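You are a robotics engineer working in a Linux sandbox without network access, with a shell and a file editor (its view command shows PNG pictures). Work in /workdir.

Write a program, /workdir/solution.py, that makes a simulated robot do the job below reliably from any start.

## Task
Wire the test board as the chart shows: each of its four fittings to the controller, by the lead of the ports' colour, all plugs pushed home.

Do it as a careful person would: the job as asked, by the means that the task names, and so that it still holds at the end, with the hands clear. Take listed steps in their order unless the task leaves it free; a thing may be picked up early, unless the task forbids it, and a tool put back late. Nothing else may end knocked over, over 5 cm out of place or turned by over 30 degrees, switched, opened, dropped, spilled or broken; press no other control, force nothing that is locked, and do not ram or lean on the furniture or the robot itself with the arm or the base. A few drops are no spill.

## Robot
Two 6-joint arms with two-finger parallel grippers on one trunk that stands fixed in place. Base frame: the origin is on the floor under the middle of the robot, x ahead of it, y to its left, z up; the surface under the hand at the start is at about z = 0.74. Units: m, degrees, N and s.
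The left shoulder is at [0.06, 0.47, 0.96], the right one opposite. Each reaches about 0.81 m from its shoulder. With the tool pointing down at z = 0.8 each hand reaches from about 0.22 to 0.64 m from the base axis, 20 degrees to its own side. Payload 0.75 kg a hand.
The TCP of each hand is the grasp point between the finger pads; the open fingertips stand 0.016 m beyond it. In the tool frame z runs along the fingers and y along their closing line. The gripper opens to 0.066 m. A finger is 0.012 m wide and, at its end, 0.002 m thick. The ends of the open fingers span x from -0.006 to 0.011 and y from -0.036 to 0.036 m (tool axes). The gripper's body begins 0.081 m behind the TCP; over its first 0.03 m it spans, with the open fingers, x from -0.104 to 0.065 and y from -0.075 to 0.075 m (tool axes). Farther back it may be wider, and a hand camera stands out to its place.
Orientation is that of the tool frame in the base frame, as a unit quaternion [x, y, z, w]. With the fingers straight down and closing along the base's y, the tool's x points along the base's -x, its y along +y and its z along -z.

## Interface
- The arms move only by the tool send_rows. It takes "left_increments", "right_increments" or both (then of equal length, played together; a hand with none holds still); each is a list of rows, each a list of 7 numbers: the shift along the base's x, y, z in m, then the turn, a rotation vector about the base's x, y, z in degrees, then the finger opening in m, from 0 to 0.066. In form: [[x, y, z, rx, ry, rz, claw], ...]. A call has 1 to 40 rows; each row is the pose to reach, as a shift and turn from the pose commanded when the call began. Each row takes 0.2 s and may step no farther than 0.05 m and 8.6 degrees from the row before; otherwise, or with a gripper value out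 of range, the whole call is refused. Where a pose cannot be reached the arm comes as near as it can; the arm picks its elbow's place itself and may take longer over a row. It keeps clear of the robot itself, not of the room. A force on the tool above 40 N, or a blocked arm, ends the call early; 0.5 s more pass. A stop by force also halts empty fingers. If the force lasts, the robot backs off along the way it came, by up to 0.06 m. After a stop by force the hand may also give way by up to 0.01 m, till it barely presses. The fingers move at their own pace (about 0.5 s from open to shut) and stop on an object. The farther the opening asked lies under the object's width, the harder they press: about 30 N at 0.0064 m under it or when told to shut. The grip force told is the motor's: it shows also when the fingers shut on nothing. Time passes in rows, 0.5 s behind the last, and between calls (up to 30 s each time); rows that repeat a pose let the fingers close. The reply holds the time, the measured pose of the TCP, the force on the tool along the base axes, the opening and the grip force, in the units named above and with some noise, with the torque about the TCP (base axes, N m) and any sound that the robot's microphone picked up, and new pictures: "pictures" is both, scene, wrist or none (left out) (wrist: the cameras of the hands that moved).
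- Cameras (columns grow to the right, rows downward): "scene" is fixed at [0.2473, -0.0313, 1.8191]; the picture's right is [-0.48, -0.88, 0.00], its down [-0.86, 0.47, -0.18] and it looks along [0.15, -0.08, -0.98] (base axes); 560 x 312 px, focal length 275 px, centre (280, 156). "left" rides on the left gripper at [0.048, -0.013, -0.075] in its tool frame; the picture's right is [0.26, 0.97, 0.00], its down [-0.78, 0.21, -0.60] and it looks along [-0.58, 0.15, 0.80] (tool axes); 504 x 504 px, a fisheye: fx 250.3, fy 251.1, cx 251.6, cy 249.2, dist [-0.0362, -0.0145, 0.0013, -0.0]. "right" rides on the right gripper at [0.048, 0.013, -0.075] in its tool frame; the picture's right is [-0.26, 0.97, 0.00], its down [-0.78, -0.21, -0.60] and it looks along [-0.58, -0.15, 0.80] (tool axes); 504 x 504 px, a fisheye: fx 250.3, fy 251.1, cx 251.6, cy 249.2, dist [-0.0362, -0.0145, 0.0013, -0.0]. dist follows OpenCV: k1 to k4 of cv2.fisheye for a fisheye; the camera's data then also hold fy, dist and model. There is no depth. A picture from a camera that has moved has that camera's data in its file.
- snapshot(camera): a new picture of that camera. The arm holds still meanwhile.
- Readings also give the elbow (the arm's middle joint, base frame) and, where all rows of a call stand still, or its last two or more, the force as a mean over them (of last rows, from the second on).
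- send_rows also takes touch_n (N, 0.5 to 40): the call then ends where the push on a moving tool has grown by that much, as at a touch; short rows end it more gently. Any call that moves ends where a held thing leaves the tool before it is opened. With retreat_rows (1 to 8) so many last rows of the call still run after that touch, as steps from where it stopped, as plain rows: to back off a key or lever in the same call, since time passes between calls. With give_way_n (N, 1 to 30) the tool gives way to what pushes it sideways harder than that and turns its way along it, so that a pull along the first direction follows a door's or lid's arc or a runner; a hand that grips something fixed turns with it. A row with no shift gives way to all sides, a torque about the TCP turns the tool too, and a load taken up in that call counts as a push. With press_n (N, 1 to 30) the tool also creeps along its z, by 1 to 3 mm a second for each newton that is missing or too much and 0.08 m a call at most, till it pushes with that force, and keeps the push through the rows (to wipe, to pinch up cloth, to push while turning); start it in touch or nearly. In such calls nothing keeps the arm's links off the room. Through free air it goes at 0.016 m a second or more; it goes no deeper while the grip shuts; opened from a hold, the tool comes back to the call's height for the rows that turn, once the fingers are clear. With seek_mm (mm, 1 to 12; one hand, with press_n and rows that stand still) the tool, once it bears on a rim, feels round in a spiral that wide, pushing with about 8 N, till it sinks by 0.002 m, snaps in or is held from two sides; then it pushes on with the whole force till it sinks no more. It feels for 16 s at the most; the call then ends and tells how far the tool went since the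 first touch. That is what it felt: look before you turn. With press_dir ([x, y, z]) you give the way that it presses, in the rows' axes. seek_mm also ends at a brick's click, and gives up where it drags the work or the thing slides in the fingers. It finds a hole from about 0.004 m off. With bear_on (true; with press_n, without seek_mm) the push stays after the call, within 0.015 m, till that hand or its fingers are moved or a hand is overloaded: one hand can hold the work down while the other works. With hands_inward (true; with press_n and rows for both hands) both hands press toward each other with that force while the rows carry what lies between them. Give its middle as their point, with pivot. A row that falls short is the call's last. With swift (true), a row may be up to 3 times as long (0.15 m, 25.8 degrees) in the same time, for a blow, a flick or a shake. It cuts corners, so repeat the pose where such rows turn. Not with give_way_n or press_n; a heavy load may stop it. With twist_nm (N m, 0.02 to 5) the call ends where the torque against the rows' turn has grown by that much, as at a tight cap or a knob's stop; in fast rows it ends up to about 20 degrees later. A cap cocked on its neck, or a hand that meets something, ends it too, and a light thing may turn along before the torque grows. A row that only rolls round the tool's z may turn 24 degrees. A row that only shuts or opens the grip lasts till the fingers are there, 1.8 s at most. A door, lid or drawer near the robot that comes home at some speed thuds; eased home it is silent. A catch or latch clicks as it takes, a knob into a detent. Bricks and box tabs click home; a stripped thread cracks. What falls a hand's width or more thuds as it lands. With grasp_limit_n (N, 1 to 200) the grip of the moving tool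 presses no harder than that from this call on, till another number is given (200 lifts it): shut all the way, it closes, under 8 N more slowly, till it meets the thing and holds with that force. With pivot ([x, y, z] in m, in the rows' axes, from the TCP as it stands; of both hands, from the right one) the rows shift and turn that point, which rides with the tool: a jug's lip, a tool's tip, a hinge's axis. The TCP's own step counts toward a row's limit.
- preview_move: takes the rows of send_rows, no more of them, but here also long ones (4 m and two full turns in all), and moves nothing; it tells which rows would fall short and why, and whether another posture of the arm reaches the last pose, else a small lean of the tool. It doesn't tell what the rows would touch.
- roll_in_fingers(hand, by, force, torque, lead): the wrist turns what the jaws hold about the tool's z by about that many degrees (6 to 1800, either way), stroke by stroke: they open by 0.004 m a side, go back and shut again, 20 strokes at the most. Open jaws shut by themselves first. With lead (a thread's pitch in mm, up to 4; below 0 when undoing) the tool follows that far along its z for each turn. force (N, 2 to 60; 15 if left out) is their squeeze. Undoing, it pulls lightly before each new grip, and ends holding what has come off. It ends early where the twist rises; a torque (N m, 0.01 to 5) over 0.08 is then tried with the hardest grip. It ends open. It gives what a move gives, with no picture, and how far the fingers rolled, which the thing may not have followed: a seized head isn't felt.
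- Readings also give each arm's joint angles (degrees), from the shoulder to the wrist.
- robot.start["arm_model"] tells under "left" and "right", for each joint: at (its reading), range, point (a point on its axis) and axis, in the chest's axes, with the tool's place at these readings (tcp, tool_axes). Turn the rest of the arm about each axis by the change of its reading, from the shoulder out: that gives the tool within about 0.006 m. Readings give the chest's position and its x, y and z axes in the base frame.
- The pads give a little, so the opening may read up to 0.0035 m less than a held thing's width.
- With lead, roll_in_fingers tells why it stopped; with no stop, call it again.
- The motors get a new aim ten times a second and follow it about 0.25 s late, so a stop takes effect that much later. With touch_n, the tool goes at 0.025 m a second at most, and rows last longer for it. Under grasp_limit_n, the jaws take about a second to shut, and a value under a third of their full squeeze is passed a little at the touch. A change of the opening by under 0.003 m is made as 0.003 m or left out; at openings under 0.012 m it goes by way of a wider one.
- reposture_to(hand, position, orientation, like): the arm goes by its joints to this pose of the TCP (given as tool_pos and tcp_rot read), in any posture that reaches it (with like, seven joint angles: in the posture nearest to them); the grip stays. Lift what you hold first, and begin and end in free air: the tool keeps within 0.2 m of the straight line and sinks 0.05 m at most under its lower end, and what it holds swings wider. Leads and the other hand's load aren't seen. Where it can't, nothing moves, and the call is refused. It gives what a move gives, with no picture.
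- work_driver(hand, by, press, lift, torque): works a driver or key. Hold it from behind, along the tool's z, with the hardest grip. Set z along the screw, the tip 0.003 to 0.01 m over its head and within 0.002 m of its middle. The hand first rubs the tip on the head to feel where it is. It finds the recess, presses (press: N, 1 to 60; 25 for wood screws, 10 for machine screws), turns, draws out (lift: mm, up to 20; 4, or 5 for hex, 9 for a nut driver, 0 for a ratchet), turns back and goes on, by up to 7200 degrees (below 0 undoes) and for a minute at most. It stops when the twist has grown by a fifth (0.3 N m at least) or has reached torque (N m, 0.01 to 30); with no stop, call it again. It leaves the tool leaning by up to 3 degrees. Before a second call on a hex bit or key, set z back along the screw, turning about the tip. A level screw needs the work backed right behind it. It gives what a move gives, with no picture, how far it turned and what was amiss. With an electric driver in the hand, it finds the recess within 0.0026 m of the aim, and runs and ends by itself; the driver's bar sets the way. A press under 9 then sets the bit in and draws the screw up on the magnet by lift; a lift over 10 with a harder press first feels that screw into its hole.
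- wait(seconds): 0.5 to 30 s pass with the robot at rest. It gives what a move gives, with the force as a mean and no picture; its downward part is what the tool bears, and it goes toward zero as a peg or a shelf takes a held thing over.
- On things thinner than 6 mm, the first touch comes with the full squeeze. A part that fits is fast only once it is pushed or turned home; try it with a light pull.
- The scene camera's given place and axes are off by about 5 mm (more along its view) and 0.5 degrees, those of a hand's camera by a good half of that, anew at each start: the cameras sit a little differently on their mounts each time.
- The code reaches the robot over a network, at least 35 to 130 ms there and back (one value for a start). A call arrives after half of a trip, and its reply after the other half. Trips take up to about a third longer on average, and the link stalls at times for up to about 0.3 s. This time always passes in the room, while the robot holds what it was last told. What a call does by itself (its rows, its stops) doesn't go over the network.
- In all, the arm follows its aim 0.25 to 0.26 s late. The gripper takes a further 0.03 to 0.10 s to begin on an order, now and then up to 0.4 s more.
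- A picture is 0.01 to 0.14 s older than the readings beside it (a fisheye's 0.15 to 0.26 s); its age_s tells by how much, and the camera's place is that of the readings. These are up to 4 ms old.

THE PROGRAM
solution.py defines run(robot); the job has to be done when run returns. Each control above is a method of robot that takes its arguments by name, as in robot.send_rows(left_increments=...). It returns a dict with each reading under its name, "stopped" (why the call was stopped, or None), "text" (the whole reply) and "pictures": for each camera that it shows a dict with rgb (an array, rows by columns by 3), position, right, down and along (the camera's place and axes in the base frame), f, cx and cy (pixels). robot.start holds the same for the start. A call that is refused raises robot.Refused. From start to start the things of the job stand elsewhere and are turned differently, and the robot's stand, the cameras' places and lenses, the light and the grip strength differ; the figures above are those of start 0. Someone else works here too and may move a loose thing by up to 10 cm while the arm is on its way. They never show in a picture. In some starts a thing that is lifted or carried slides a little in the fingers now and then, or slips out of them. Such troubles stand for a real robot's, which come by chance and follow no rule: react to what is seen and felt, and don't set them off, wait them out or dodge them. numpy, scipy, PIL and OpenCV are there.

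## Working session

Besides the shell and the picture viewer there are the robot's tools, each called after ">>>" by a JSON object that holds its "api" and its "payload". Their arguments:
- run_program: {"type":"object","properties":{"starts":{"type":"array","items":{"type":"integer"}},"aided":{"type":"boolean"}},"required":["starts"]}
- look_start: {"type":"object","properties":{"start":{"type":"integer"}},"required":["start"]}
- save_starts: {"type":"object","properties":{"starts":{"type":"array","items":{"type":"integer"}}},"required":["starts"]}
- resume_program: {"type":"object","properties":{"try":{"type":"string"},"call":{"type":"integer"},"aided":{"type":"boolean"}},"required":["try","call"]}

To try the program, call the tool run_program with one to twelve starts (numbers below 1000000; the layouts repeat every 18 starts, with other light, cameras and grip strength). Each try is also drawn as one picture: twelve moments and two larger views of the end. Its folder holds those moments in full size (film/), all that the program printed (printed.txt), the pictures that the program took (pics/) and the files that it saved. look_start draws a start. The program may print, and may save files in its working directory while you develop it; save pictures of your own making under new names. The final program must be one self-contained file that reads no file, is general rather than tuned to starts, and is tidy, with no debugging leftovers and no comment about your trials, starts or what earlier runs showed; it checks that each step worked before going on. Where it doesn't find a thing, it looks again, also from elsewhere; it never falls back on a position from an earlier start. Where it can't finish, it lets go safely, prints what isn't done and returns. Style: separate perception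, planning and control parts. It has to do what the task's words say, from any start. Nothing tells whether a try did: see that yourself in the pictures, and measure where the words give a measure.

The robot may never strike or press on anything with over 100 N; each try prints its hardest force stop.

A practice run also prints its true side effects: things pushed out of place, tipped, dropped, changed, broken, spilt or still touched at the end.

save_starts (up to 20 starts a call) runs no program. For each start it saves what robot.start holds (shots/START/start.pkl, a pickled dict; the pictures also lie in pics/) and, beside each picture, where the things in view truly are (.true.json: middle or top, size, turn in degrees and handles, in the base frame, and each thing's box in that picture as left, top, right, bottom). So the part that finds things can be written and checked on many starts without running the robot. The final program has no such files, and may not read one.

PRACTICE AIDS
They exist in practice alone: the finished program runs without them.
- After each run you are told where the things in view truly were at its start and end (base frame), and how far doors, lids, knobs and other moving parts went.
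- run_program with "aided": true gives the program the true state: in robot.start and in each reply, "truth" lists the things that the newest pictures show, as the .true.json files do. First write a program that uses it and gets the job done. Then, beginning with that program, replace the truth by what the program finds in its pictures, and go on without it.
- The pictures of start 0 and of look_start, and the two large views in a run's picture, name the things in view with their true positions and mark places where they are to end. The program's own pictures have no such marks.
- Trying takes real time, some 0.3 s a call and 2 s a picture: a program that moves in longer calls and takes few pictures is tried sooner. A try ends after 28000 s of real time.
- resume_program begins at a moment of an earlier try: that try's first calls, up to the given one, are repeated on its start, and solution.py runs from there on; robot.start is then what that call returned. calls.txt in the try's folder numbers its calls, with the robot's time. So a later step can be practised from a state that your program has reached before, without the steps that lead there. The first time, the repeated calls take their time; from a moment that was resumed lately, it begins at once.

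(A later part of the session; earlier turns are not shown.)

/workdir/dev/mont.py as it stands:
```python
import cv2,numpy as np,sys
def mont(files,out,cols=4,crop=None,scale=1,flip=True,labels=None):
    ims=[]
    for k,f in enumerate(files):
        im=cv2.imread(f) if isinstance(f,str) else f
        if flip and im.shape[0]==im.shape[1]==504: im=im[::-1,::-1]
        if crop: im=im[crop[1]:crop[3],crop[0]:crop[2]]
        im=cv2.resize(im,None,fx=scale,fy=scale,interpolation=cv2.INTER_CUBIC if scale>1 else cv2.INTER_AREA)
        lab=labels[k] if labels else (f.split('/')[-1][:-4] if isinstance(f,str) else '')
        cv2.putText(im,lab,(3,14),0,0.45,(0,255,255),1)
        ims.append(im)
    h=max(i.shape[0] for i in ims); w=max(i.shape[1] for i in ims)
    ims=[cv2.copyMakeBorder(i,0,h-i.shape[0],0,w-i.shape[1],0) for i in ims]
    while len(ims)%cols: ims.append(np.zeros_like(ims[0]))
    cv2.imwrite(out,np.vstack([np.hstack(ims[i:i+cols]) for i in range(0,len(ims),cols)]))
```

>>> {"api": "run_program", "payload": {"starts": [540,541,542,543,544,545,546,547,548,549,550,551]}}

```text
start 540: the program ran to its end; ended at 471 s after 341 calls; force stops 0; side effects: none; picture: runs/050_start540/film.png
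truly, at the start (base frame, m): red lead middle [0.363, 0.045, 0.743]; red plug middle [0.473, 0.09, 0.747], turned -82.0 degrees; red plug middle [0.481, 0.03, 0.747], turned -82.0 degrees; yellow lead middle [0.379, 0.177, 0.743]; yellow plug middle [0.497, 0.188, 0.747], turned -99.0 degrees; yellow plug middle [0.488, 0.128, 0.747], turned -99.0 degrees; blue lead middle [0.349, -0.213, 0.743]; blue plug middle [0.451, -0.273, 0.747], turned -106.0 degrees; blue plug middle [0.468, -0.216, 0.747], turned -106.0 degrees; green lead middle [0.324, -0.087, 0.743]; green plug middle [0.417, -0.161, 0.747], turned -114.0 degrees; green plug middle [0.441, -0.107, 0.747], turned -114.0 degrees
truly, at the end (base frame, m): red lead middle [0.441, 0.122, 0.764]; red plug middle [0.529, 0.26, 0.778], turned -90.0 degrees; red plug middle [0.529, -0.015, 0.778], turned -90.0 degrees; yellow lead middle [0.418, 0.093, 0.759]; yellow plug middle [0.529, 0.15, 0.779], turned -90.0 degrees; yellow plug middle [0.529, 0.035, 0.779], turned -90.0 degrees; blue lead middle [0.418, -0.174, 0.76]; blue plug middle [0.529, -0.23, 0.779], turned -90.0 degrees; blue plug middle [0.529, -0.115, 0.779], turned -90.0 degrees; green lead middle [0.442, -0.201, 0.765]; green plug middle [0.529, -0.34, 0.779], turned -91.0 degrees; green plug middle [0.529, -0.065, 0.779], turned -90.0 degrees; brown box lid flap middle [0.425, 0.533, 0.741], turned to 0.0 degrees (shut 90.0, open 0.0); brown box lid middle [0.425, 0.634, 0.741], turned to 0.0 degrees (shut 90.0, open 0.0); brown box left lid wing middle [0.536, 0.631, 0.741], turned to 0.0 degrees (shut 90.0, open 0.0); brown box back wall middle [0.425, 0.74, 0.741], turned to -0.0 degrees (shut 90.0, open 0.0)
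truly, parts that move: brown box lid flap turns from 90 (shut) to 0 (open) degrees: 0 at the start, 0 to 0 on the way, 0 at the end; brown box right lid wing turns from 90 (shut) to 0 (open) degrees: 0 at the start, 0 to 0 on the way, 0 at the end; brown box lid turns from 90 (shut) to 0 (open) degrees: 0 at the start, 0 to 0 on the way, 0 at the end; brown box left lid wing turns from 90 (shut) to 0 (open) degrees: 0 at the start, 0 to 0 on the way, 0 at the end; brown box right back ear turns from 90 (shut) to 0 (open) degrees: 0 at the start, 0 to 0 on the way, 0 at the end; brown box back wall turns from 90 (shut) to 0 (open) degrees: -0 at the start, -0 to -0 on the way, -0 at the end

start 541: the program ran to its end; ended at 526 s after 383 calls; force stops 0; side effects: none; picture: runs/050_start541/film.png
truly, at the start (base frame, m): red lead middle [0.36, 0.094, 0.743]; red plug middle [0.472, 0.132, 0.747], turned -86.0 degrees; red plug middle [0.476, 0.072, 0.747], turned -86.0 degrees; yellow lead middle [0.352, 0.202, 0.743]; yellow plug middle [0.442, 0.279, 0.747], turned -64.0 degrees; yellow plug middle [0.468, 0.225, 0.747], turned -64.0 degrees; blue lead middle [0.387, -0.114, 0.743]; blue plug middle [0.496, -0.16, 0.747], turned -98.0 degrees; blue plug middle [0.505, -0.101, 0.747], turned -98.0 degrees; green lead middle [0.297, -0.018, 0.743]; green plug middle [0.416, -0.019, 0.747], turned -76.0 degrees; green plug middle [0.402, 0.039, 0.747], turned -76.0 degrees
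truly, at the end (base frame, m): red lead middle [0.441, 0.222, 0.766]; red plug middle [0.529, 0.36, 0.779], turned -90.0 degrees; red plug middle [0.529, 0.085, 0.779], turned -90.0 degrees; yellow lead middle [0.418, 0.192, 0.759]; yellow plug middle [0.529, 0.25, 0.779], turned -90.0 degrees; yellow plug middle [0.529, 0.135, 0.779], turned -90.0 degrees; blue lead middle [0.418, -0.071, 0.759]; blue plug middle [0.529, -0.13, 0.779], turned -90.0 degrees; blue plug middle [0.529, -0.015, 0.779], turned -90.0 degrees; green lead middle [0.442, -0.102, 0.764]; green plug middle [0.529, -0.24, 0.779], turned -90.0 degrees; green plug middle [0.529, 0.035, 0.779], turned -90.0 degrees; brown box lid flap middle [0.425, 0.633, 0.741], turned to 0.0 degrees (shut 90.0, open 0.0); brown box right lid wing middle [0.314, 0.731, 0.741], turned to 0.0 degrees (shut 90.0, open 0.0); brown box lid middle [0.425, 0.734, 0.741], turned to 0.0 degrees (shut 90.0, open 0.0)
truly, parts that move: brown box lid flap turns from 90 (shut) to 0 (open) degrees: 0 at the start, 0 to 0 on the way, 0 at the end; brown box right lid wing turns from 90 (shut) to 0 (open) degrees: 0 at the start, 0 to 0 on the way, 0 at the end; brown box lid turns from 90 (shut) to 0 (open) degrees: 0 at the start, 0 to 0 on the way, 0 at the end; brown box left lid wing turns from 90 (shut) to 0 (open) degrees: 0 at the start, 0 to 0 on the way, 0 at the end

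start 542: the program ran to its end; ended at 812 s after 576 calls; force stops 0; side effects: none; picture: runs/050_start542/film.png
truly, at the start (base frame, m): red lead middle [0.334, 0.115, 0.743]; red plug middle [0.449, 0.086, 0.747], turned -119.0 degrees; red plug middle [0.421, 0.034, 0.747], turned -119.0 degrees; yellow lead middle [0.389, 0.282, 0.743]; yellow plug middle [0.502, 0.243, 0.747], turned -123.0 degrees; yellow plug middle [0.469, 0.193, 0.747], turned -123.0 degrees; blue lead middle [0.395, -0.283, 0.743]; blue plug middle [0.511, -0.307, 0.747], turned -87.0 degrees; blue plug middle [0.508, -0.247, 0.747], turned -87.0 degrees; green lead middle [0.381, -0.07, 0.743]; green plug middle [0.499, -0.086, 0.747], turned -83.0 degrees; green plug middle [0.492, -0.026, 0.747], turned -83.0 degrees
truly, at the end (base frame, m): red lead middle [0.441, 0.122, 0.764]; red plug middle [0.529, 0.26, 0.779], turned -90.0 degrees; red plug middle [0.529, -0.015, 0.779], turned -91.0 degrees; yellow lead middle [0.418, 0.093, 0.759]; yellow plug middle [0.529, 0.15, 0.778], turned -90.0 degrees; yellow plug middle [0.529, 0.035, 0.779], turned -90.0 degrees; blue lead middle [0.418, -0.171, 0.759]; blue plug middle [0.529, -0.23, 0.779], turned -90.0 degrees; blue plug middle [0.529, -0.115, 0.779], turned -90.0 degrees; green lead middle [0.444, -0.2, 0.761]; green plug middle [0.529, -0.34, 0.779], turned -91.0 degrees; green plug middle [0.529, -0.065, 0.779], turned -90.0 degrees; brown box lid flap middle [0.425, 0.533, 0.741], turned to 0.0 degrees (shut 90.0, open 0.0); brown box lid middle [0.425, 0.635, 0.741], turned to 0.0 degrees (shut 90.0, open 0.0); brown box left lid wing middle [0.536, 0.631, 0.741], turned to 0.0 degrees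 (shut 90.0, open 0.0)
truly, parts that move: brown box lid flap turns from 90 (shut) to 0 (open) degrees: 0 at the start, 0 to 0 on the way, 0 at the end; brown box right lid wing turns from 90 (shut) to 0 (open) degrees: 0 at the start, 0 to 0 on the way, 0 at the end; brown box lid turns from 90 (shut) to 0 (open) degrees: 0 at the start, 0 to 0 on the way, 0 at the end; brown box right back ear turns from 90 (shut) to 0 (open) degrees: 0 at the start, 0 to 0 on the way, 0 at the end; brown box left lid wing turns from 90 (shut) to 0 (open) degrees: 0 at the start, 0 to 0 on the way, 0 at the end; brown box back wall turns from 90 (shut) to 0 (open) degrees: -0 at the start, -0 to -0 on the way, -0 at the end

start 543: the program ran to its end; ended at 715 s after 480 calls; force stops 0; side effects: none; picture: runs/050_start543/film.png
truly, at the start (base frame, m): red lead middle [0.324, 0.167, 0.743]; red plug middle [0.442, 0.167, 0.747], turned -105.0 degrees; red plug middle [0.427, 0.109, 0.747], turned -105.0 degrees; yellow lead middle [0.323, 0.35, 0.743]; yellow plug middle [0.442, 0.358, 0.747], turned -101.0 degrees; yellow plug middle [0.43, 0.299, 0.747], turned -101.0 degrees; blue lead middle [0.303, -0.155, 0.743]; blue plug middle [0.41, -0.205, 0.747], turned -100.0 degrees; blue plug middle [0.421, -0.146, 0.747], turned -100.0 degrees; green lead middle [0.34, -0.064, 0.743]; green plug middle [0.457, -0.048, 0.747], turned -68.0 degrees; green plug middle [0.434, 0.007, 0.747], turned -68.0 degrees; wiring chart middle [0.769, 0.168, 0.873], turned -98.0 degrees
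truly, at the end (base frame, m): red lead middle [0.392, 0.273, 0.762]; red plug middle [0.479, 0.41, 0.778], turned -89.0 degrees; red plug middle [0.479, 0.135, 0.779], turned -90.0 degrees; yellow lead middle [0.369, 0.245, 0.756]; yellow plug middle [0.479, 0.3, 0.779], turned -90.0 degrees; yellow plug middle [0.479, 0.185, 0.778], turned -90.0 degrees; blue lead middle [0.368, -0.024, 0.76]; blue plug middle [0.479, -0.08, 0.779], turned -90.0 degrees; blue plug middle [0.479, 0.035, 0.779], turned -89.0 degrees; green lead middle [0.392, -0.052, 0.764]; green plug middle [0.479, -0.19, 0.779], turned -90.0 degrees; green plug middle [0.479, 0.085, 0.78], turned -90.0 degrees; brown box lid flap middle [0.375, 0.683, 0.741], turned to 0.0 degrees (shut 90.0, open 0.0); brown box lid middle [0.375, 0.785, 0.741], turned to 0.0 degrees (shut 90.0, open 0.0)
truly, parts that move: brown box lid flap turns from 90 (shut) to 0 (open) degrees: 0 at the start, 0 to 0 on the way, 0 at the end; brown box left lid wing turns from 90 (shut) to 0 (open) degrees: 0 at the start, 0 to 0 on the way, 0 at the end; brown box lid turns from 90 (shut) to 0 (open) degrees: 0 at the start, 0 to 0 on the way, 0 at the end

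start 544: the program ran to its end; ended at 533 s after 389 calls; force stops 0; side effects: none; picture: runs/050_start544/film.png
truly, at the start (base frame, m): red lead middle [0.344, 0.084, 0.743]; red plug middle [0.433, 0.161, 0.747], turned -64.0 degrees; red plug middle [0.46, 0.107, 0.747], turned -64.0 degrees; yellow lead middle [0.283, 0.256, 0.743]; yellow plug middle [0.401, 0.273, 0.747], turned -96.0 degrees; yellow plug middle [0.394, 0.213, 0.747], turned -96.0 degrees; blue lead middle [0.319, -0.255, 0.743]; blue plug middle [0.431, -0.215, 0.747], turned -56.0 degrees; blue plug middle [0.397, -0.165, 0.747], turned -56.0 degrees; green lead middle [0.343, -0.062, 0.743]; green plug middle [0.454, -0.021, 0.747], turned -55.0 degrees; green plug middle [0.419, 0.028, 0.747], turned -55.0 degrees
truly, at the end (base frame, m): red lead middle [0.391, 0.172, 0.764]; red plug middle [0.479, 0.31, 0.779], turned -89.0 degrees; red plug middle [0.479, 0.035, 0.779], turned -90.0 degrees; yellow lead middle [0.368, 0.144, 0.759]; yellow plug middle [0.479, 0.2, 0.778], turned -90.0 degrees; yellow plug middle [0.479, 0.085, 0.779], turned -90.0 degrees; blue lead middle [0.368, -0.122, 0.759]; blue plug middle [0.479, -0.18, 0.779], turned -90.0 degrees; blue plug middle [0.479, -0.065, 0.779], turned -90.0 degrees; green lead middle [0.391, -0.152, 0.767]; green plug middle [0.479, -0.29, 0.779], turned -91.0 degrees; green plug middle [0.479, -0.015, 0.779], turned -90.0 degrees; brown box lid flap middle [0.375, 0.583, 0.741], turned to 0.0 degrees (shut 90.0, open 0.0); brown box lid middle [0.375, 0.684, 0.741], turned to 0.0 degrees (shut 90.0, open 0.0); brown box left lid wing middle [0.486, 0.681, 0.741], turned to 0.0 degrees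 (shut 90.0, open 0.0)
truly, parts that move: brown box lid flap turns from 90 (shut) to 0 (open) degrees: 0 at the start, 0 to 0 on the way, 0 at the end; brown box lid turns from 90 (shut) to 0 (open) degrees: 0 at the start, 0 to 0 on the way, 0 at the end; brown box right lid wing turns from 90 (shut) to 0 (open) degrees: 0 at the start, 0 to 0 on the way, 0 at the end; brown box left lid wing turns from 90 (shut) to 0 (open) degrees: 0 at the start, 0 to 0 on the way, 0 at the end

start 545: the program ran to its end; ended at 515 s after 370 calls; force stops 0; side effects: none; picture: runs/050_start545/film.png
truly, at the start (base frame, m): red lead middle [0.321, -0.08, 0.743]; red plug middle [0.433, -0.04, 0.747], turned -85.0 degrees; red plug middle [0.438, -0.1, 0.747], turned -85.0 degrees; yellow lead middle [0.337, 0.141, 0.743]; yellow plug middle [0.452, 0.111, 0.747], turned -119.0 degrees; yellow plug middle [0.423, 0.059, 0.747], turned -119.0 degrees; blue lead middle [0.331, -0.313, 0.743]; blue plug middle [0.439, -0.364, 0.747], turned -101.0 degrees; blue plug middle [0.45, -0.305, 0.747], turned -101.0 degrees; green lead middle [0.322, -0.229, 0.743]; green plug middle [0.44, -0.237, 0.747], turned -79.0 degrees; green plug middle [0.429, -0.178, 0.747], turned -79.0 degrees; wiring chart middle [0.729, -0.142, 0.873], turned -92.0 degrees
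truly, at the end (base frame, m): red lead middle [0.391, 0.073, 0.766]; red plug middle [0.479, 0.21, 0.779], turned -90.0 degrees; red plug middle [0.479, -0.065, 0.779], turned -90.0 degrees; yellow lead middle [0.368, 0.044, 0.758]; yellow plug middle [0.479, 0.1, 0.779], turned -90.0 degrees; yellow plug middle [0.479, -0.015, 0.779], turned -90.0 degrees; blue lead middle [0.368, -0.223, 0.76]; blue plug middle [0.479, -0.28, 0.779], turned -91.0 degrees; blue plug middle [0.479, -0.165, 0.779], turned -90.0 degrees; green lead middle [0.392, -0.252, 0.765]; green plug middle [0.479, -0.39, 0.779], turned -90.0 degrees; green plug middle [0.479, -0.115, 0.779], turned -90.0 degrees; brown box lid flap middle [0.375, 0.483, 0.741], turned to 0.0 degrees (shut 90.0, open 0.0); brown box right lid wing middle [0.264, 0.581, 0.741], turned to 0.0 degrees (shut 90.0, open 0.0); brown box lid middle [0.375, 0.584, 0.741], turned to 0.0 degrees (shut 90.0, open 0.0); brown box left lid wing middle [0.486, 0.581, 0.741], turned to 0.0 degrees (shut 90.0, open 0.0)
truly, parts that move: brown box lid flap turns from 90 (shut) to 0 (open) degrees: 0 at the start, 0 to 0 on the way, 0 at the end; brown box lid turns from 90 (shut) to 0 (open) degrees: 0 at the start, 0 to 0 on the way, 0 at the end; brown box right lid wing turns from 90 (shut) to 0 (open) degrees: 0 at the start, 0 to 0 on the way, 0 at the end; brown box left lid wing turns from 90 (shut) to 0 (open) degrees: 0 at the start, 0 to 0 on the way, 0 at the end

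start 546: the program ran to its end; ended at 586 s after 417 calls; force stops 0; side effects: none; picture: runs/050_start546/film.png
truly, at the start (base frame, m): red lead middle [0.351, -0.05, 0.743]; red plug middle [0.45, 0.015, 0.747], turned -72.0 degrees; red plug middle [0.469, -0.042, 0.747], turned -72.0 degrees; yellow lead middle [0.32, 0.228, 0.743]; yellow plug middle [0.434, 0.261, 0.747], turned -89.0 degrees; yellow plug middle [0.436, 0.201, 0.747], turned -89.0 degrees; blue lead middle [0.273, -0.25, 0.743]; blue plug middle [0.391, -0.267, 0.747], turned -84.0 degrees; blue plug middle [0.385, -0.208, 0.747], turned -84.0 degrees; green lead middle [0.288, -0.103, 0.744]; green plug middle [0.406, -0.101, 0.747], turned -74.0 degrees; green plug middle [0.39, -0.043, 0.747], turned -75.0 degrees
truly, at the end (base frame, m): red lead middle [0.441, 0.122, 0.764]; red plug middle [0.529, 0.26, 0.779], turned -90.0 degrees; red plug middle [0.529, -0.015, 0.779], turned -90.0 degrees; yellow lead middle [0.418, 0.093, 0.759]; yellow plug middle [0.529, 0.15, 0.779], turned -90.0 degrees; yellow plug middle [0.529, 0.035, 0.779], turned -90.0 degrees; blue lead middle [0.418, -0.173, 0.76]; blue plug middle [0.529, -0.23, 0.779], turned -90.0 degrees; blue plug middle [0.529, -0.115, 0.779], turned -90.0 degrees; green lead middle [0.442, -0.202, 0.765]; green plug middle [0.529, -0.34, 0.779], turned -90.0 degrees; green plug middle [0.529, -0.065, 0.779], turned -90.0 degrees; brown box lid flap middle [0.425, 0.533, 0.741], turned to 0.0 degrees (shut 90.0, open 0.0); brown box lid middle [0.425, 0.634, 0.741], turned to 0.0 degrees (shut 90.0, open 0.0); brown box left lid wing middle [0.536, 0.631, 0.741], turned to 0.0 degrees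 (shut 90.0, open 0.0); brown box back wall middle [0.425, 0.74, 0.741], turned to -0.0 degrees (shut 90.0, open 0.0)
truly, parts that move: brown box lid flap turns from 90 (shut) to 0 (open) degrees: 0 at the start, 0 to 0 on the way, 0 at the end; brown box right lid wing turns from 90 (shut) to 0 (open) degrees: 0 at the start, 0 to 0 on the way, 0 at the end; brown box lid turns from 90 (shut) to 0 (open) degrees: 0 at the start, 0 to 0 on the way, 0 at the end; brown box left lid wing turns from 90 (shut) to 0 (open) degrees: 0 at the start, 0 to 0 on the way, 0 at the end; brown box back wall turns from 90 (shut) to 0 (open) degrees: -0 at the start, -0 to -0 on the way, -0 at the end; brown box right back ear turns from 90 (shut) to 0 (open) degrees: 0 at the start, 0 to 0 on the way, 0 at the end

start 547: the program ran to its end; ended at 482 s after 351 calls; force stops 0; side effects: none; picture: runs/050_start547/film.png
truly, at the start (base frame, m): red lead middle [0.289, 0.185, 0.743]; red plug middle [0.406, 0.204, 0.747], turned -95.0 degrees; red plug middle [0.401, 0.144, 0.747], turned -95.0 degrees; yellow lead middle [0.32, 0.422, 0.743]; yellow plug middle [0.438, 0.41, 0.747], turned -111.0 degrees; yellow plug middle [0.417, 0.354, 0.747], turned -111.0 degrees; blue lead middle [0.302, -0.129, 0.743]; blue plug middle [0.399, -0.198, 0.747], turned -111.0 degrees; blue plug middle [0.421, -0.142, 0.747], turned -111.0 degrees; green lead middle [0.302, 0.028, 0.743]; green plug middle [0.409, -0.023, 0.747], turned -101.0 degrees; green plug middle [0.421, 0.036, 0.747], turned -101.0 degrees; wiring chart middle [0.72, 0.17, 0.873], turned -95.0 degrees; brown box lid flap middle [0.375, 0.683, 0.741], turned to 0.0 degrees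 (shut 90.0, open 0.0)
truly, at the end (base frame, m): red lead middle [0.391, 0.272, 0.765]; red plug middle [0.479, 0.41, 0.779], turned -90.0 degrees; red plug middle [0.479, 0.135, 0.779], turned -90.0 degrees; yellow lead middle [0.368, 0.244, 0.759]; yellow plug middle [0.479, 0.3, 0.779], turned -90.0 degrees; yellow plug middle [0.479, 0.185, 0.779], turned -90.0 degrees; blue lead middle [0.368, -0.022, 0.761]; blue plug middle [0.479, -0.08, 0.78], turned -91.0 degrees; blue plug middle [0.479, 0.035, 0.779], turned -90.0 degrees; green lead middle [0.392, -0.051, 0.766]; green plug middle [0.479, -0.19, 0.779], turned -90.0 degrees; green plug middle [0.479, 0.085, 0.779], turned -90.0 degrees; brown box lid flap middle [0.375, 0.683, 0.741], turned to 0.0 degrees (shut 90.0, open 0.0); brown box right lid wing middle [0.264, 0.781, 0.741], turned to 0.0 degrees (shut 90.0, open 0.0)
truly, parts that move: brown box lid flap turns from 90 (shut) to 0 (open) degrees: 0 at the start, 0 to 0 on the way, 0 at the end; brown box right lid wing turns from 90 (shut) to 0 (open) degrees: 0 at the start, 0 to 0 on the way, 0 at the end; brown box lid turns from 90 (shut) to 0 (open) degrees: 0 at the start, 0 to 0 on the way, 0 at the end; brown box left lid wing turns from 90 (shut) to 0 (open) degrees: 0 at the start, 0 to 0 on the way, 0 at the end

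start 548: the program ran to its end; ended at 896 s after 576 calls; force stops 0; side effects: none; picture: runs/050_start548/film.png
truly, at the start (base frame, m): red lead middle [0.292, -0.03, 0.744]; red plug middle [0.366, 0.063, 0.747], turned -55.0 degrees; red plug middle [0.402, 0.014, 0.747], turned -54.0 degrees; yellow lead middle [0.342, 0.233, 0.743]; yellow plug middle [0.413, 0.329, 0.747], turned -51.0 degrees; yellow plug middle [0.45, 0.282, 0.747], turned -51.0 degrees; blue lead middle [0.296, -0.182, 0.743]; blue plug middle [0.412, -0.208, 0.747], turned -88.0 degrees; blue plug middle [0.41, -0.148, 0.747], turned -88.0 degrees; green lead middle [0.275, -0.058, 0.746]; green plug middle [0.381, -0.105, 0.747], turned -98.0 degrees; green plug middle [0.395, -0.049, 0.747], turned -95.0 degrees; wiring chart middle [0.74, -0.113, 0.873], turned -92.0 degrees
truly, at the end (base frame, m): red lead middle [0.392, 0.171, 0.769]; red plug middle [0.479, 0.035, 0.779], turned 91.0 degrees; red plug middle [0.479, 0.31, 0.778], turned 90.0 degrees; yellow lead middle [0.368, 0.141, 0.759]; yellow plug middle [0.479, 0.2, 0.779], turned -90.0 degrees; yellow plug middle [0.479, 0.085, 0.779], turned -90.0 degrees; blue lead middle [0.368, -0.123, 0.759]; blue plug middle [0.479, -0.18, 0.779], turned -90.0 degrees; blue plug middle [0.479, -0.065, 0.779], turned -90.0 degrees; green lead middle [0.392, -0.151, 0.766]; green plug middle [0.479, -0.29, 0.779], turned -91.0 degrees; green plug middle [0.479, -0.015, 0.779], turned -90.0 degrees; brown box lid flap middle [0.375, 0.583, 0.741], turned to 0.0 degrees (shut 90.0, open 0.0); brown box right lid wing middle [0.264, 0.681, 0.741], turned to 0.0 degrees (shut 90.0, open 0.0); brown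 box lid middle [0.375, 0.684, 0.741], turned to 0.0 degrees (shut 90.0, open 0.0); brown box left lid wing middle [0.486, 0.681, 0.741], turned to 0.0 degrees (shut 90.0, open 0.0)
truly, parts that move: brown box lid flap turns from 90 (shut) to 0 (open) degrees: 0 at the start, 0 to 0 on the way, 0 at the end; brown box lid turns from 90 (shut) to 0 (open) degrees: 0 at the start, 0 to 0 on the way, 0 at the end; brown box right lid wing turns from 90 (shut) to 0 (open) degrees: 0 at the start, 0 to 0 on the way, 0 at the end; brown box left lid wing turns from 90 (shut) to 0 (open) degrees: 0 at the start, 0 to 0 on the way, 0 at the end

start 549: the program ran to its end; ended at 516 s after 372 calls; force stops 0; side effects: none; picture: runs/050_start549/film.png
truly, at the start (base frame, m): red lead middle [0.311, 0.018, 0.743]; red plug middle [0.42, 0.065, 0.747], turned -81.0 degrees; red plug middle [0.43, 0.006, 0.747], turned -81.0 degrees; yellow lead middle [0.349, 0.213, 0.743]; yellow plug middle [0.465, 0.236, 0.747], turned -93.0 degrees; yellow plug middle [0.462, 0.176, 0.747], turned -93.0 degrees; blue lead middle [0.326, -0.279, 0.743]; blue plug middle [0.425, -0.344, 0.747], turned -109.0 degrees; blue plug middle [0.445, -0.287, 0.747], turned -109.0 degrees; green lead middle [0.338, -0.097, 0.743]; green plug middle [0.447, -0.143, 0.747], turned -98.0 degrees; green plug middle [0.455, -0.083, 0.747], turned -98.0 degrees
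truly, at the end (base frame, m): red lead middle [0.391, 0.122, 0.764]; red plug middle [0.479, 0.26, 0.779], turned -90.0 degrees; red plug middle [0.479, -0.015, 0.779], turned -90.0 degrees; yellow lead middle [0.368, 0.093, 0.759]; yellow plug middle [0.479, 0.15, 0.778], turned -90.0 degrees; yellow plug middle [0.479, 0.035, 0.779], turned -90.0 degrees; blue lead middle [0.368, -0.173, 0.759]; blue plug middle [0.479, -0.23, 0.779], turned -90.0 degrees; blue plug middle [0.479, -0.115, 0.779], turned -90.0 degrees; green lead middle [0.392, -0.201, 0.764]; green plug middle [0.479, -0.34, 0.779], turned -90.0 degrees; green plug middle [0.479, -0.065, 0.778], turned -90.0 degrees; brown box lid flap middle [0.375, 0.533, 0.741], turned to 0.0 degrees (shut 90.0, open 0.0); brown box right lid wing middle [0.264, 0.631, 0.741], turned to 0.0 degrees (shut 90.0, open 0.0); brown box lid middle [0.375, 0.635, 0.741], turned to 0.0 degrees (shut 90.0, open 0.0); brown box left lid wing middle [0.486, 0.631, 0.741], turned to 0.0 degrees (shut 90.0, open 0.0)
truly, parts that move: brown box lid flap turns from 90 (shut) to 0 (open) degrees: 0 at the start, 0 to 0 on the way, 0 at the end; brown box lid turns from 90 (shut) to 0 (open) degrees: 0 at the start, 0 to 0 on the way, 0 at the end; brown box right lid wing turns from 90 (shut) to 0 (open) degrees: 0 at the start, 0 to 0 on the way, 0 at the end; brown box left lid wing turns from 90 (shut) to 0 (open) degrees: 0 at the start, 0 to 0 on the way, 0 at the end; brown box back wall turns from 90 (shut) to 0 (open) degrees: -0 at the start, -0 to -0 on the way, -0 at the end

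start 550: the program ran to its end; ended at 1149 s after 754 calls; force stops 0; side effects: none; picture: runs/050_start550/film.png
truly, at the start (base frame, m): red lead middle [0.342, -0.026, 0.745]; red plug middle [0.42, 0.069, 0.747], turned -53.0 degrees; red plug middle [0.449, 0.016, 0.747], turned -52.0 degrees; yellow lead middle [0.283, 0.259, 0.743]; yellow plug middle [0.399, 0.284, 0.747], turned -93.0 degrees; yellow plug middle [0.397, 0.224, 0.747], turned -93.0 degrees; blue lead middle [0.325, -0.139, 0.743]; blue plug middle [0.414, -0.217, 0.747], turned -118.0 degrees; blue plug middle [0.442, -0.164, 0.747], turned -118.0 degrees; green lead middle [0.311, -0.049, 0.744]; green plug middle [0.424, -0.086, 0.747], turned -96.0 degrees; green plug middle [0.427, -0.028, 0.747], turned -92.0 degrees
truly, at the end (base frame, m): red lead middle [0.393, 0.174, 0.763]; red plug middle [0.479, 0.31, 0.778], turned -90.0 degrees; red plug middle [0.479, 0.035, 0.779], turned -92.0 degrees; yellow lead middle [0.393, 0.197, 0.773]; yellow plug middle [0.479, 0.2, 0.779], turned -90.0 degrees; yellow plug middle [0.479, 0.085, 0.779], turned -90.0 degrees; blue lead middle [0.368, -0.123, 0.759]; blue plug middle [0.479, -0.18, 0.779], turned -90.0 degrees; blue plug middle [0.479, -0.065, 0.779], turned -90.0 degrees; green lead middle [0.391, -0.154, 0.767]; green plug middle [0.479, -0.29, 0.779], turned -90.0 degrees; green plug middle [0.479, -0.015, 0.779], turned -90.0 degrees; brown box lid flap middle [0.375, 0.583, 0.741], turned to 0.0 degrees (shut 90.0, open 0.0); brown box lid middle [0.375, 0.684, 0.741], turned to 0.0 degrees (shut 90.0, open 0.0); brown box left lid wing middle [0.486, 0.681, 0.741], turned to 0.0 degrees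 (shut 90.0, open 0.0)
truly, parts that move: brown box lid flap turns from 90 (shut) to 0 (open) degrees: 0 at the start, 0 to 0 on the way, 0 at the end; brown box lid turns from 90 (shut) to 0 (open) degrees: 0 at the start, 0 to 0 on the way, 0 at the end; brown box right lid wing turns from 90 (shut) to 0 (open) degrees: 0 at the start, 0 to 0 on the way, 0 at the end; brown box left lid wing turns from 90 (shut) to 0 (open) degrees: 0 at the start, 0 to 0 on the way, 0 at the end; brown box back wall turns from 90 (shut) to 0 (open) degrees: -0 at the start, -0 to -0 on the way, -0 at the end

start 551: the program ran to its end; ended at 472 s after 358 calls; force stops 0; side effects: none; picture: runs/050_start551/film.png
truly, at the start (base frame, m): red lead middle [0.306, 0.139, 0.743]; red plug middle [0.425, 0.148, 0.747], turned -101.0 degrees; red plug middle [0.414, 0.089, 0.747], turned -101.0 degrees; yellow lead middle [0.266, 0.265, 0.743]; yellow plug middle [0.383, 0.246, 0.747], turned -114.0 degrees; yellow plug middle [0.359, 0.191, 0.747], turned -114.0 degrees; blue lead middle [0.348, -0.212, 0.743]; blue plug middle [0.464, -0.242, 0.747], turned -90.0 degrees; blue plug middle [0.463, -0.182, 0.747], turned -90.0 degrees; green lead middle [0.334, -0.125, 0.743]; green plug middle [0.45, -0.099, 0.747], turned -63.0 degrees; green plug middle [0.422, -0.046, 0.747], turned -63.0 degrees
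truly, at the end (base frame, m): red lead middle [0.391, 0.172, 0.764]; red plug middle [0.479, 0.31, 0.779], turned -90.0 degrees; red plug middle [0.479, 0.035, 0.778], turned -90.0 degrees; yellow lead middle [0.368, 0.144, 0.759]; yellow plug middle [0.479, 0.2, 0.779], turned -90.0 degrees; yellow plug middle [0.479, 0.085, 0.779], turned -90.0 degrees; blue lead middle [0.368, -0.123, 0.759]; blue plug middle [0.479, -0.18, 0.779], turned -90.0 degrees; blue plug middle [0.479, -0.065, 0.779], turned -90.0 degrees; green lead middle [0.392, -0.151, 0.765]; green plug middle [0.479, -0.29, 0.779], turned -90.0 degrees; green plug middle [0.479, -0.015, 0.779], turned -90.0 degrees; brown box lid flap middle [0.375, 0.583, 0.741], turned to 0.0 degrees (shut 90.0, open 0.0); brown box lid middle [0.375, 0.684, 0.741], turned to 0.0 degrees (shut 90.0, open 0.0); brown box left lid wing middle [0.486, 0.681, 0.741], turned to 0.0 degrees (shut 90.0, open 0.0)
truly, parts that move: brown box lid flap turns from 90 (shut) to 0 (open) degrees: 0 at the start, 0 to 0 on the way, 0 at the end; brown box lid turns from 90 (shut) to 0 (open) degrees: 0 at the start, 0 to 0 on the way, 0 at the end; brown box right lid wing turns from 90 (shut) to 0 (open) degrees: 0 at the start, 0 to 0 on the way, 0 at the end; brown box left lid wing turns from 90 (shut) to 0 (open) degrees: 0 at the start, 0 to 0 on the way, 0 at the end; brown box back wall turns from 90 (shut) to 0 (open) degrees: -0 at the start, -0 to -0 on the way, -0 at the end
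```

```bash
cd /workdir && for s in 540 541 542 543 544 545 546 547 548 549 550 551; do echo "$s: $(wc -c < runs/050_start$s/printed.txt) $(cat runs/050_start$s/printed.txt | head -5)"; done; ls runs/050_start548 runs/050_start548/film; cat dev/mm.py | head -40; cat dev/ov.py | head -40
```

```text
540: 0 
541: 0 
542: 0 
543: 0 
544: 0 
545: 0 
546: 0 
547: 0 
548: 0 
549: 0 
550: 0 
551: 0 
runs/050_start548:
calls.txt
film
film.png
pics
printed.txt
solution.py

runs/050_start548/film:
00_0s.png
01_44s.png
02_80s.png
03_103s.png
04_146s.png
05_210s.png
06_294s.png
07_414s.png
08_569s.png
09_666s.png
10_781s.png
11_896s.png
import sys,glob; sys.path.insert(0,'/workdir/dev')
from mont import mont
# mm.py RUN_START a-b,c  -> montage by file number
r,st=sys.argv[1].split('_'); d=f'/workdir/runs/{r}_start{st}'
P=sorted(glob.glob(d+'/pics/*.png')); F=[]
for part in sys.argv[2].split(','):
    a,b=(part.split('-')*2)[:2]; F+=[f for f in P if int(a)<=int(f.split('/')[-1].split('_')[0])<=int(b)]
cols=5 if len(F)>12 else 4 if len(F)>6 else 3
mont(F,'/workdir/tmp/a.png',cols=cols,scale={5:0.6,4:0.75,3:0.9}[cols],crop=(10,60,494,504)); print(len(F))
import glob,json,sys,subprocess
# ov.py RUN_START [every]: montage of pictures in which the camera is above 0.88
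r,st=sys.argv[1].split('_'); out=[]
for f in sorted(glob.glob(f'/workdir/runs/{r}_start{st}/pics/*.json')):
    if 'true' in f: continue
    j=json.load(open(f)); p=j.get('position'); n=int(f.split('/')[-1].split('_')[0])
    if p and p[2]>float(sys.argv[2]) and 'scene' not in f and int(sys.argv[3])<=n<=int(sys.argv[4]): out.append(str(n))
subprocess.run(['python3','/workdir/dev/mm.py',sys.argv[1],','.join(out)])
```

View /workdir/runs/050_start548/film.png

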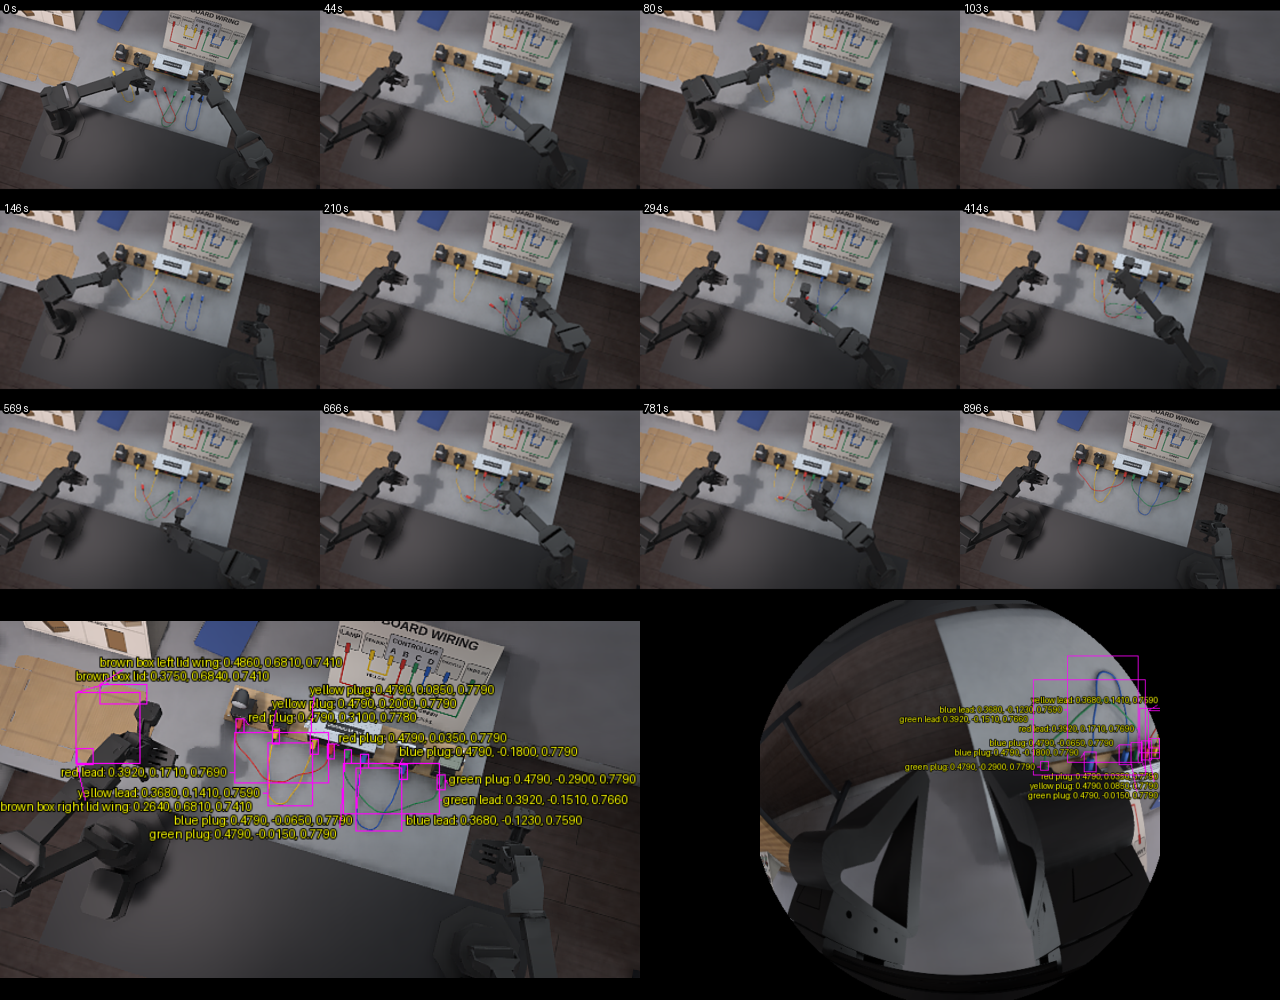

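View /workdir/runs/050_start550/film.png

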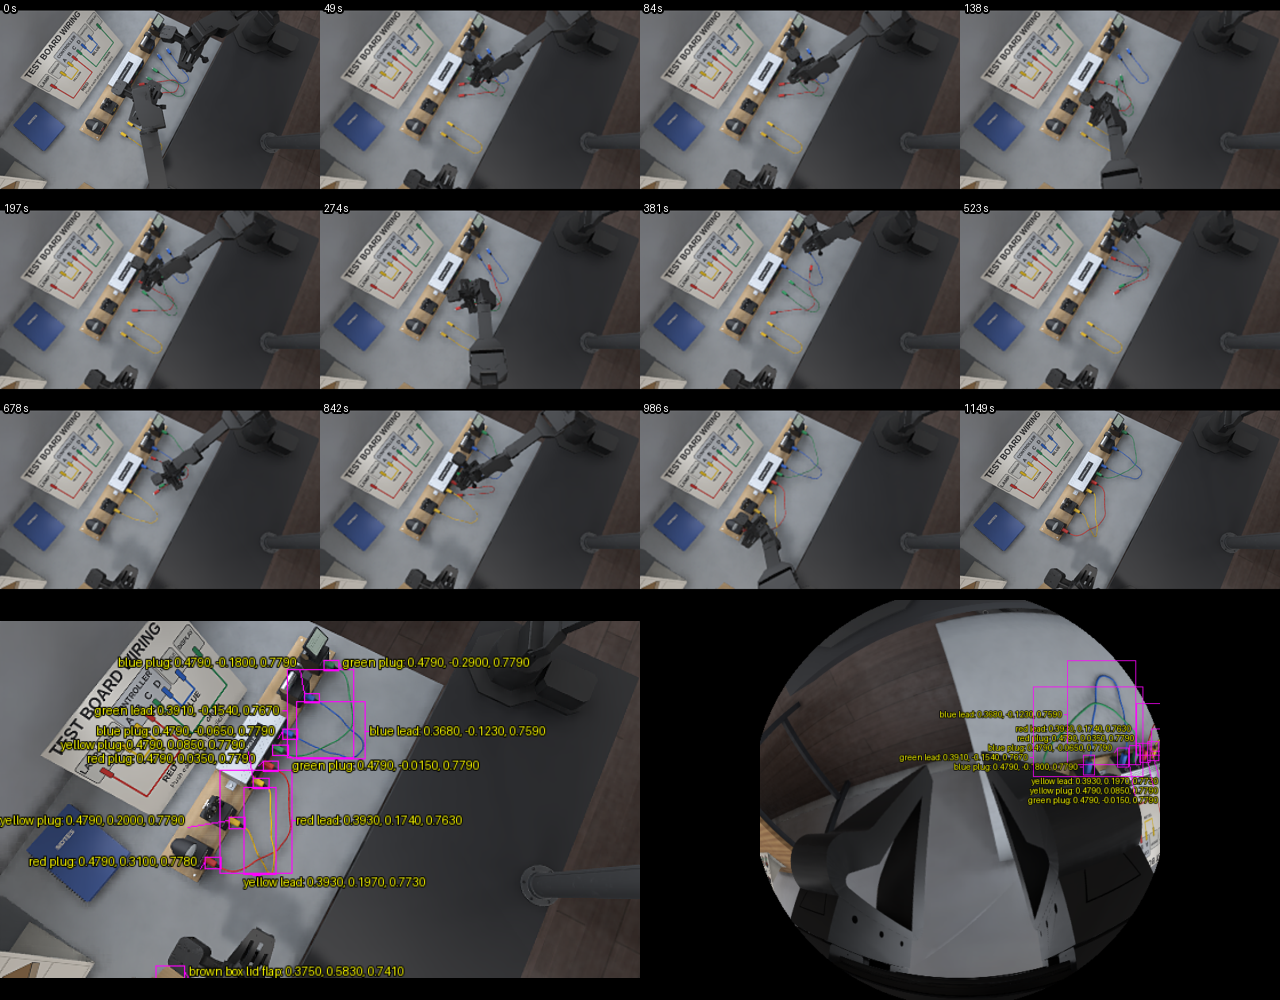

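```bash
cd /workdir && ls runs/050_start548/pics/*.png | tail -16; sed -n 1,110p solution.py
```

```text
runs/050_start548/pics/571_right.png
runs/050_start548/pics/573_right.png
runs/050_start548/pics/578_left.png
runs/050_start548/pics/582_left.png
runs/050_start548/pics/585_left.png
runs/050_start548/pics/588_left.png
runs/050_start548/pics/592_left.png
runs/050_start548/pics/612_left.png
runs/050_start548/pics/614_left.png
runs/050_start548/pics/616_left.png
runs/050_start548/pics/618_left.png
runs/050_start548/pics/621_right.png
runs/050_start548/pics/623_right.png
runs/050_start548/pics/625_right.png
runs/050_start548/pics/627_right.png
runs/050_start548/pics/629_right.png
"""Wires the test board: each lead joins the two ports of its colour.

The hand cameras find the ports and the plugs; the ports' rings also serve to measure the errors of the arms.
One plug at a time is then taken, measured in the fingers, lined up with its port and pushed until it snaps in.
Plugs are moved aside first where cords would cover them or wind round each other. At the end all are inspected.

The parts, in order: geometry, perception, planning, control, and the job that ties them together.
Lengths are in metres and angles in degrees.
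"""
import contextlib
import functools
import itertools

import cv2
import numpy as np
from scipy import ndimage, sparse
from scipy.sparse import csgraph
from scipy.spatial.transform import Rotation

COLOURS = ("yellow", "red", "green", "blue")
SIDES = ("left", "right")

# Sizes of the parts. A plug's frame lies in the middle of its coloured body, x toward the pin.
TABLE_Z = 0.74
PORT_Z = TABLE_Z + 0.039
RING_RADIUS = 0.01035
BODY_HALF = np.array([0.015, 0.007, 0.0072])
BODY_ROUND = 0.0034
SLEEVE = np.array([[-0.016, 0.005], [-0.019, 0.0045], [-0.022, 0.004], [-0.025, 0.0032], [-0.029, 0.0022]])  # x, radius
PIN_TIP = 0.0245
PIN_LENGTH = 0.009
CORD_LENGTH, CORD_RADIUS = 0.39, 0.0022
FITTINGS_TOP = TABLE_Z + 0.125
LYING_Z = TABLE_Z + 0.007

UP = np.array([0.0, 0.0, 1.0])
TOOL_DOWN = np.diag([-1.0, 1.0, -1.0])


# ---------------------------------------------------------------- geometry


def unit(v):
    v = np.asarray(v, float)
    return v / np.maximum(np.linalg.norm(v, axis=-1, keepdims=True), 1e-12)


def turn(vector):
    """Rotation matrix of a rotation vector in degrees."""
    v = np.radians(np.asarray(vector, float))
    angle = np.sqrt(v @ v)
    if angle < 1e-12:
        return np.eye(3)
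    x, y, z = v / angle
    cross = np.array([[0, -z, y], [z, 0, -x], [-y, x, 0]])
    return np.eye(3) + np.sin(angle) * cross + (1 - np.cos(angle)) * cross @ cross


def turn_of(matrix):
    """Rotation vector, in degrees, of a rotation matrix."""
    return Rotation.from_matrix(matrix).as_rotvec(degrees=True)


def frame(heading, pitch=0.0, roll=0.0):
    """Axes turned by heading, rolled about their x, and with that x then raised by pitch."""
    return turn([0, 0, heading]) @ turn([roll, 0, 0]) @ turn([0, -pitch, 0])


def heading_of(direction):
    return np.degrees(np.arctan2(direction[1], direction[0]))


def wrap(angle):
    return (angle + 180) % 360 - 180


def turn_between(one, other):
    """By how much two poses point different ways, seen from above."""
    return abs(wrap(heading_of(one.R[:, 0]) - heading_of(other.R[:, 0])))


def orthonormal(matrix):
    u, _, vt = np.linalg.svd(np.asarray(matrix, float))
    return u @ vt


def length_of(line):
    return np.linalg.norm(np.diff(line, axis=-2), axis=-1).sum(-1)


def crossings(one, other):
    """Where two lines of points cross, seen from above: the places along each, counted in points, and the signs."""

    def cross(u, v):
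        return u[..., 0] * v[..., 1] - u[..., 1] * v[..., 0]

    steps, other_steps, apart = np.diff(one, axis=0)[:, None], np.diff(other, axis=0), other[:-1] - one[:-1, None]
    area = cross(steps, other_steps) + 1e-15
    t, u = cross(apart, other_steps) / area, cross(apart, steps) / area
    i, j = np.nonzero((t >= 0) & (t < 1) & (u >= 0) & (u < 1))
    return i + t[i, j], j + u[i, j], np.sign(area[i, j]).astype(int)


class Pose:
    """A place p and axes R (as columns)."""

    def __init__(self, p, R):
        self.p, self.R = np.array(p, float), np.array(R, float)

    def __matmul__(self, other):
```

```bash
cd /workdir && python3 dev/mm.py 050_548 612-629
```

```text
9
```

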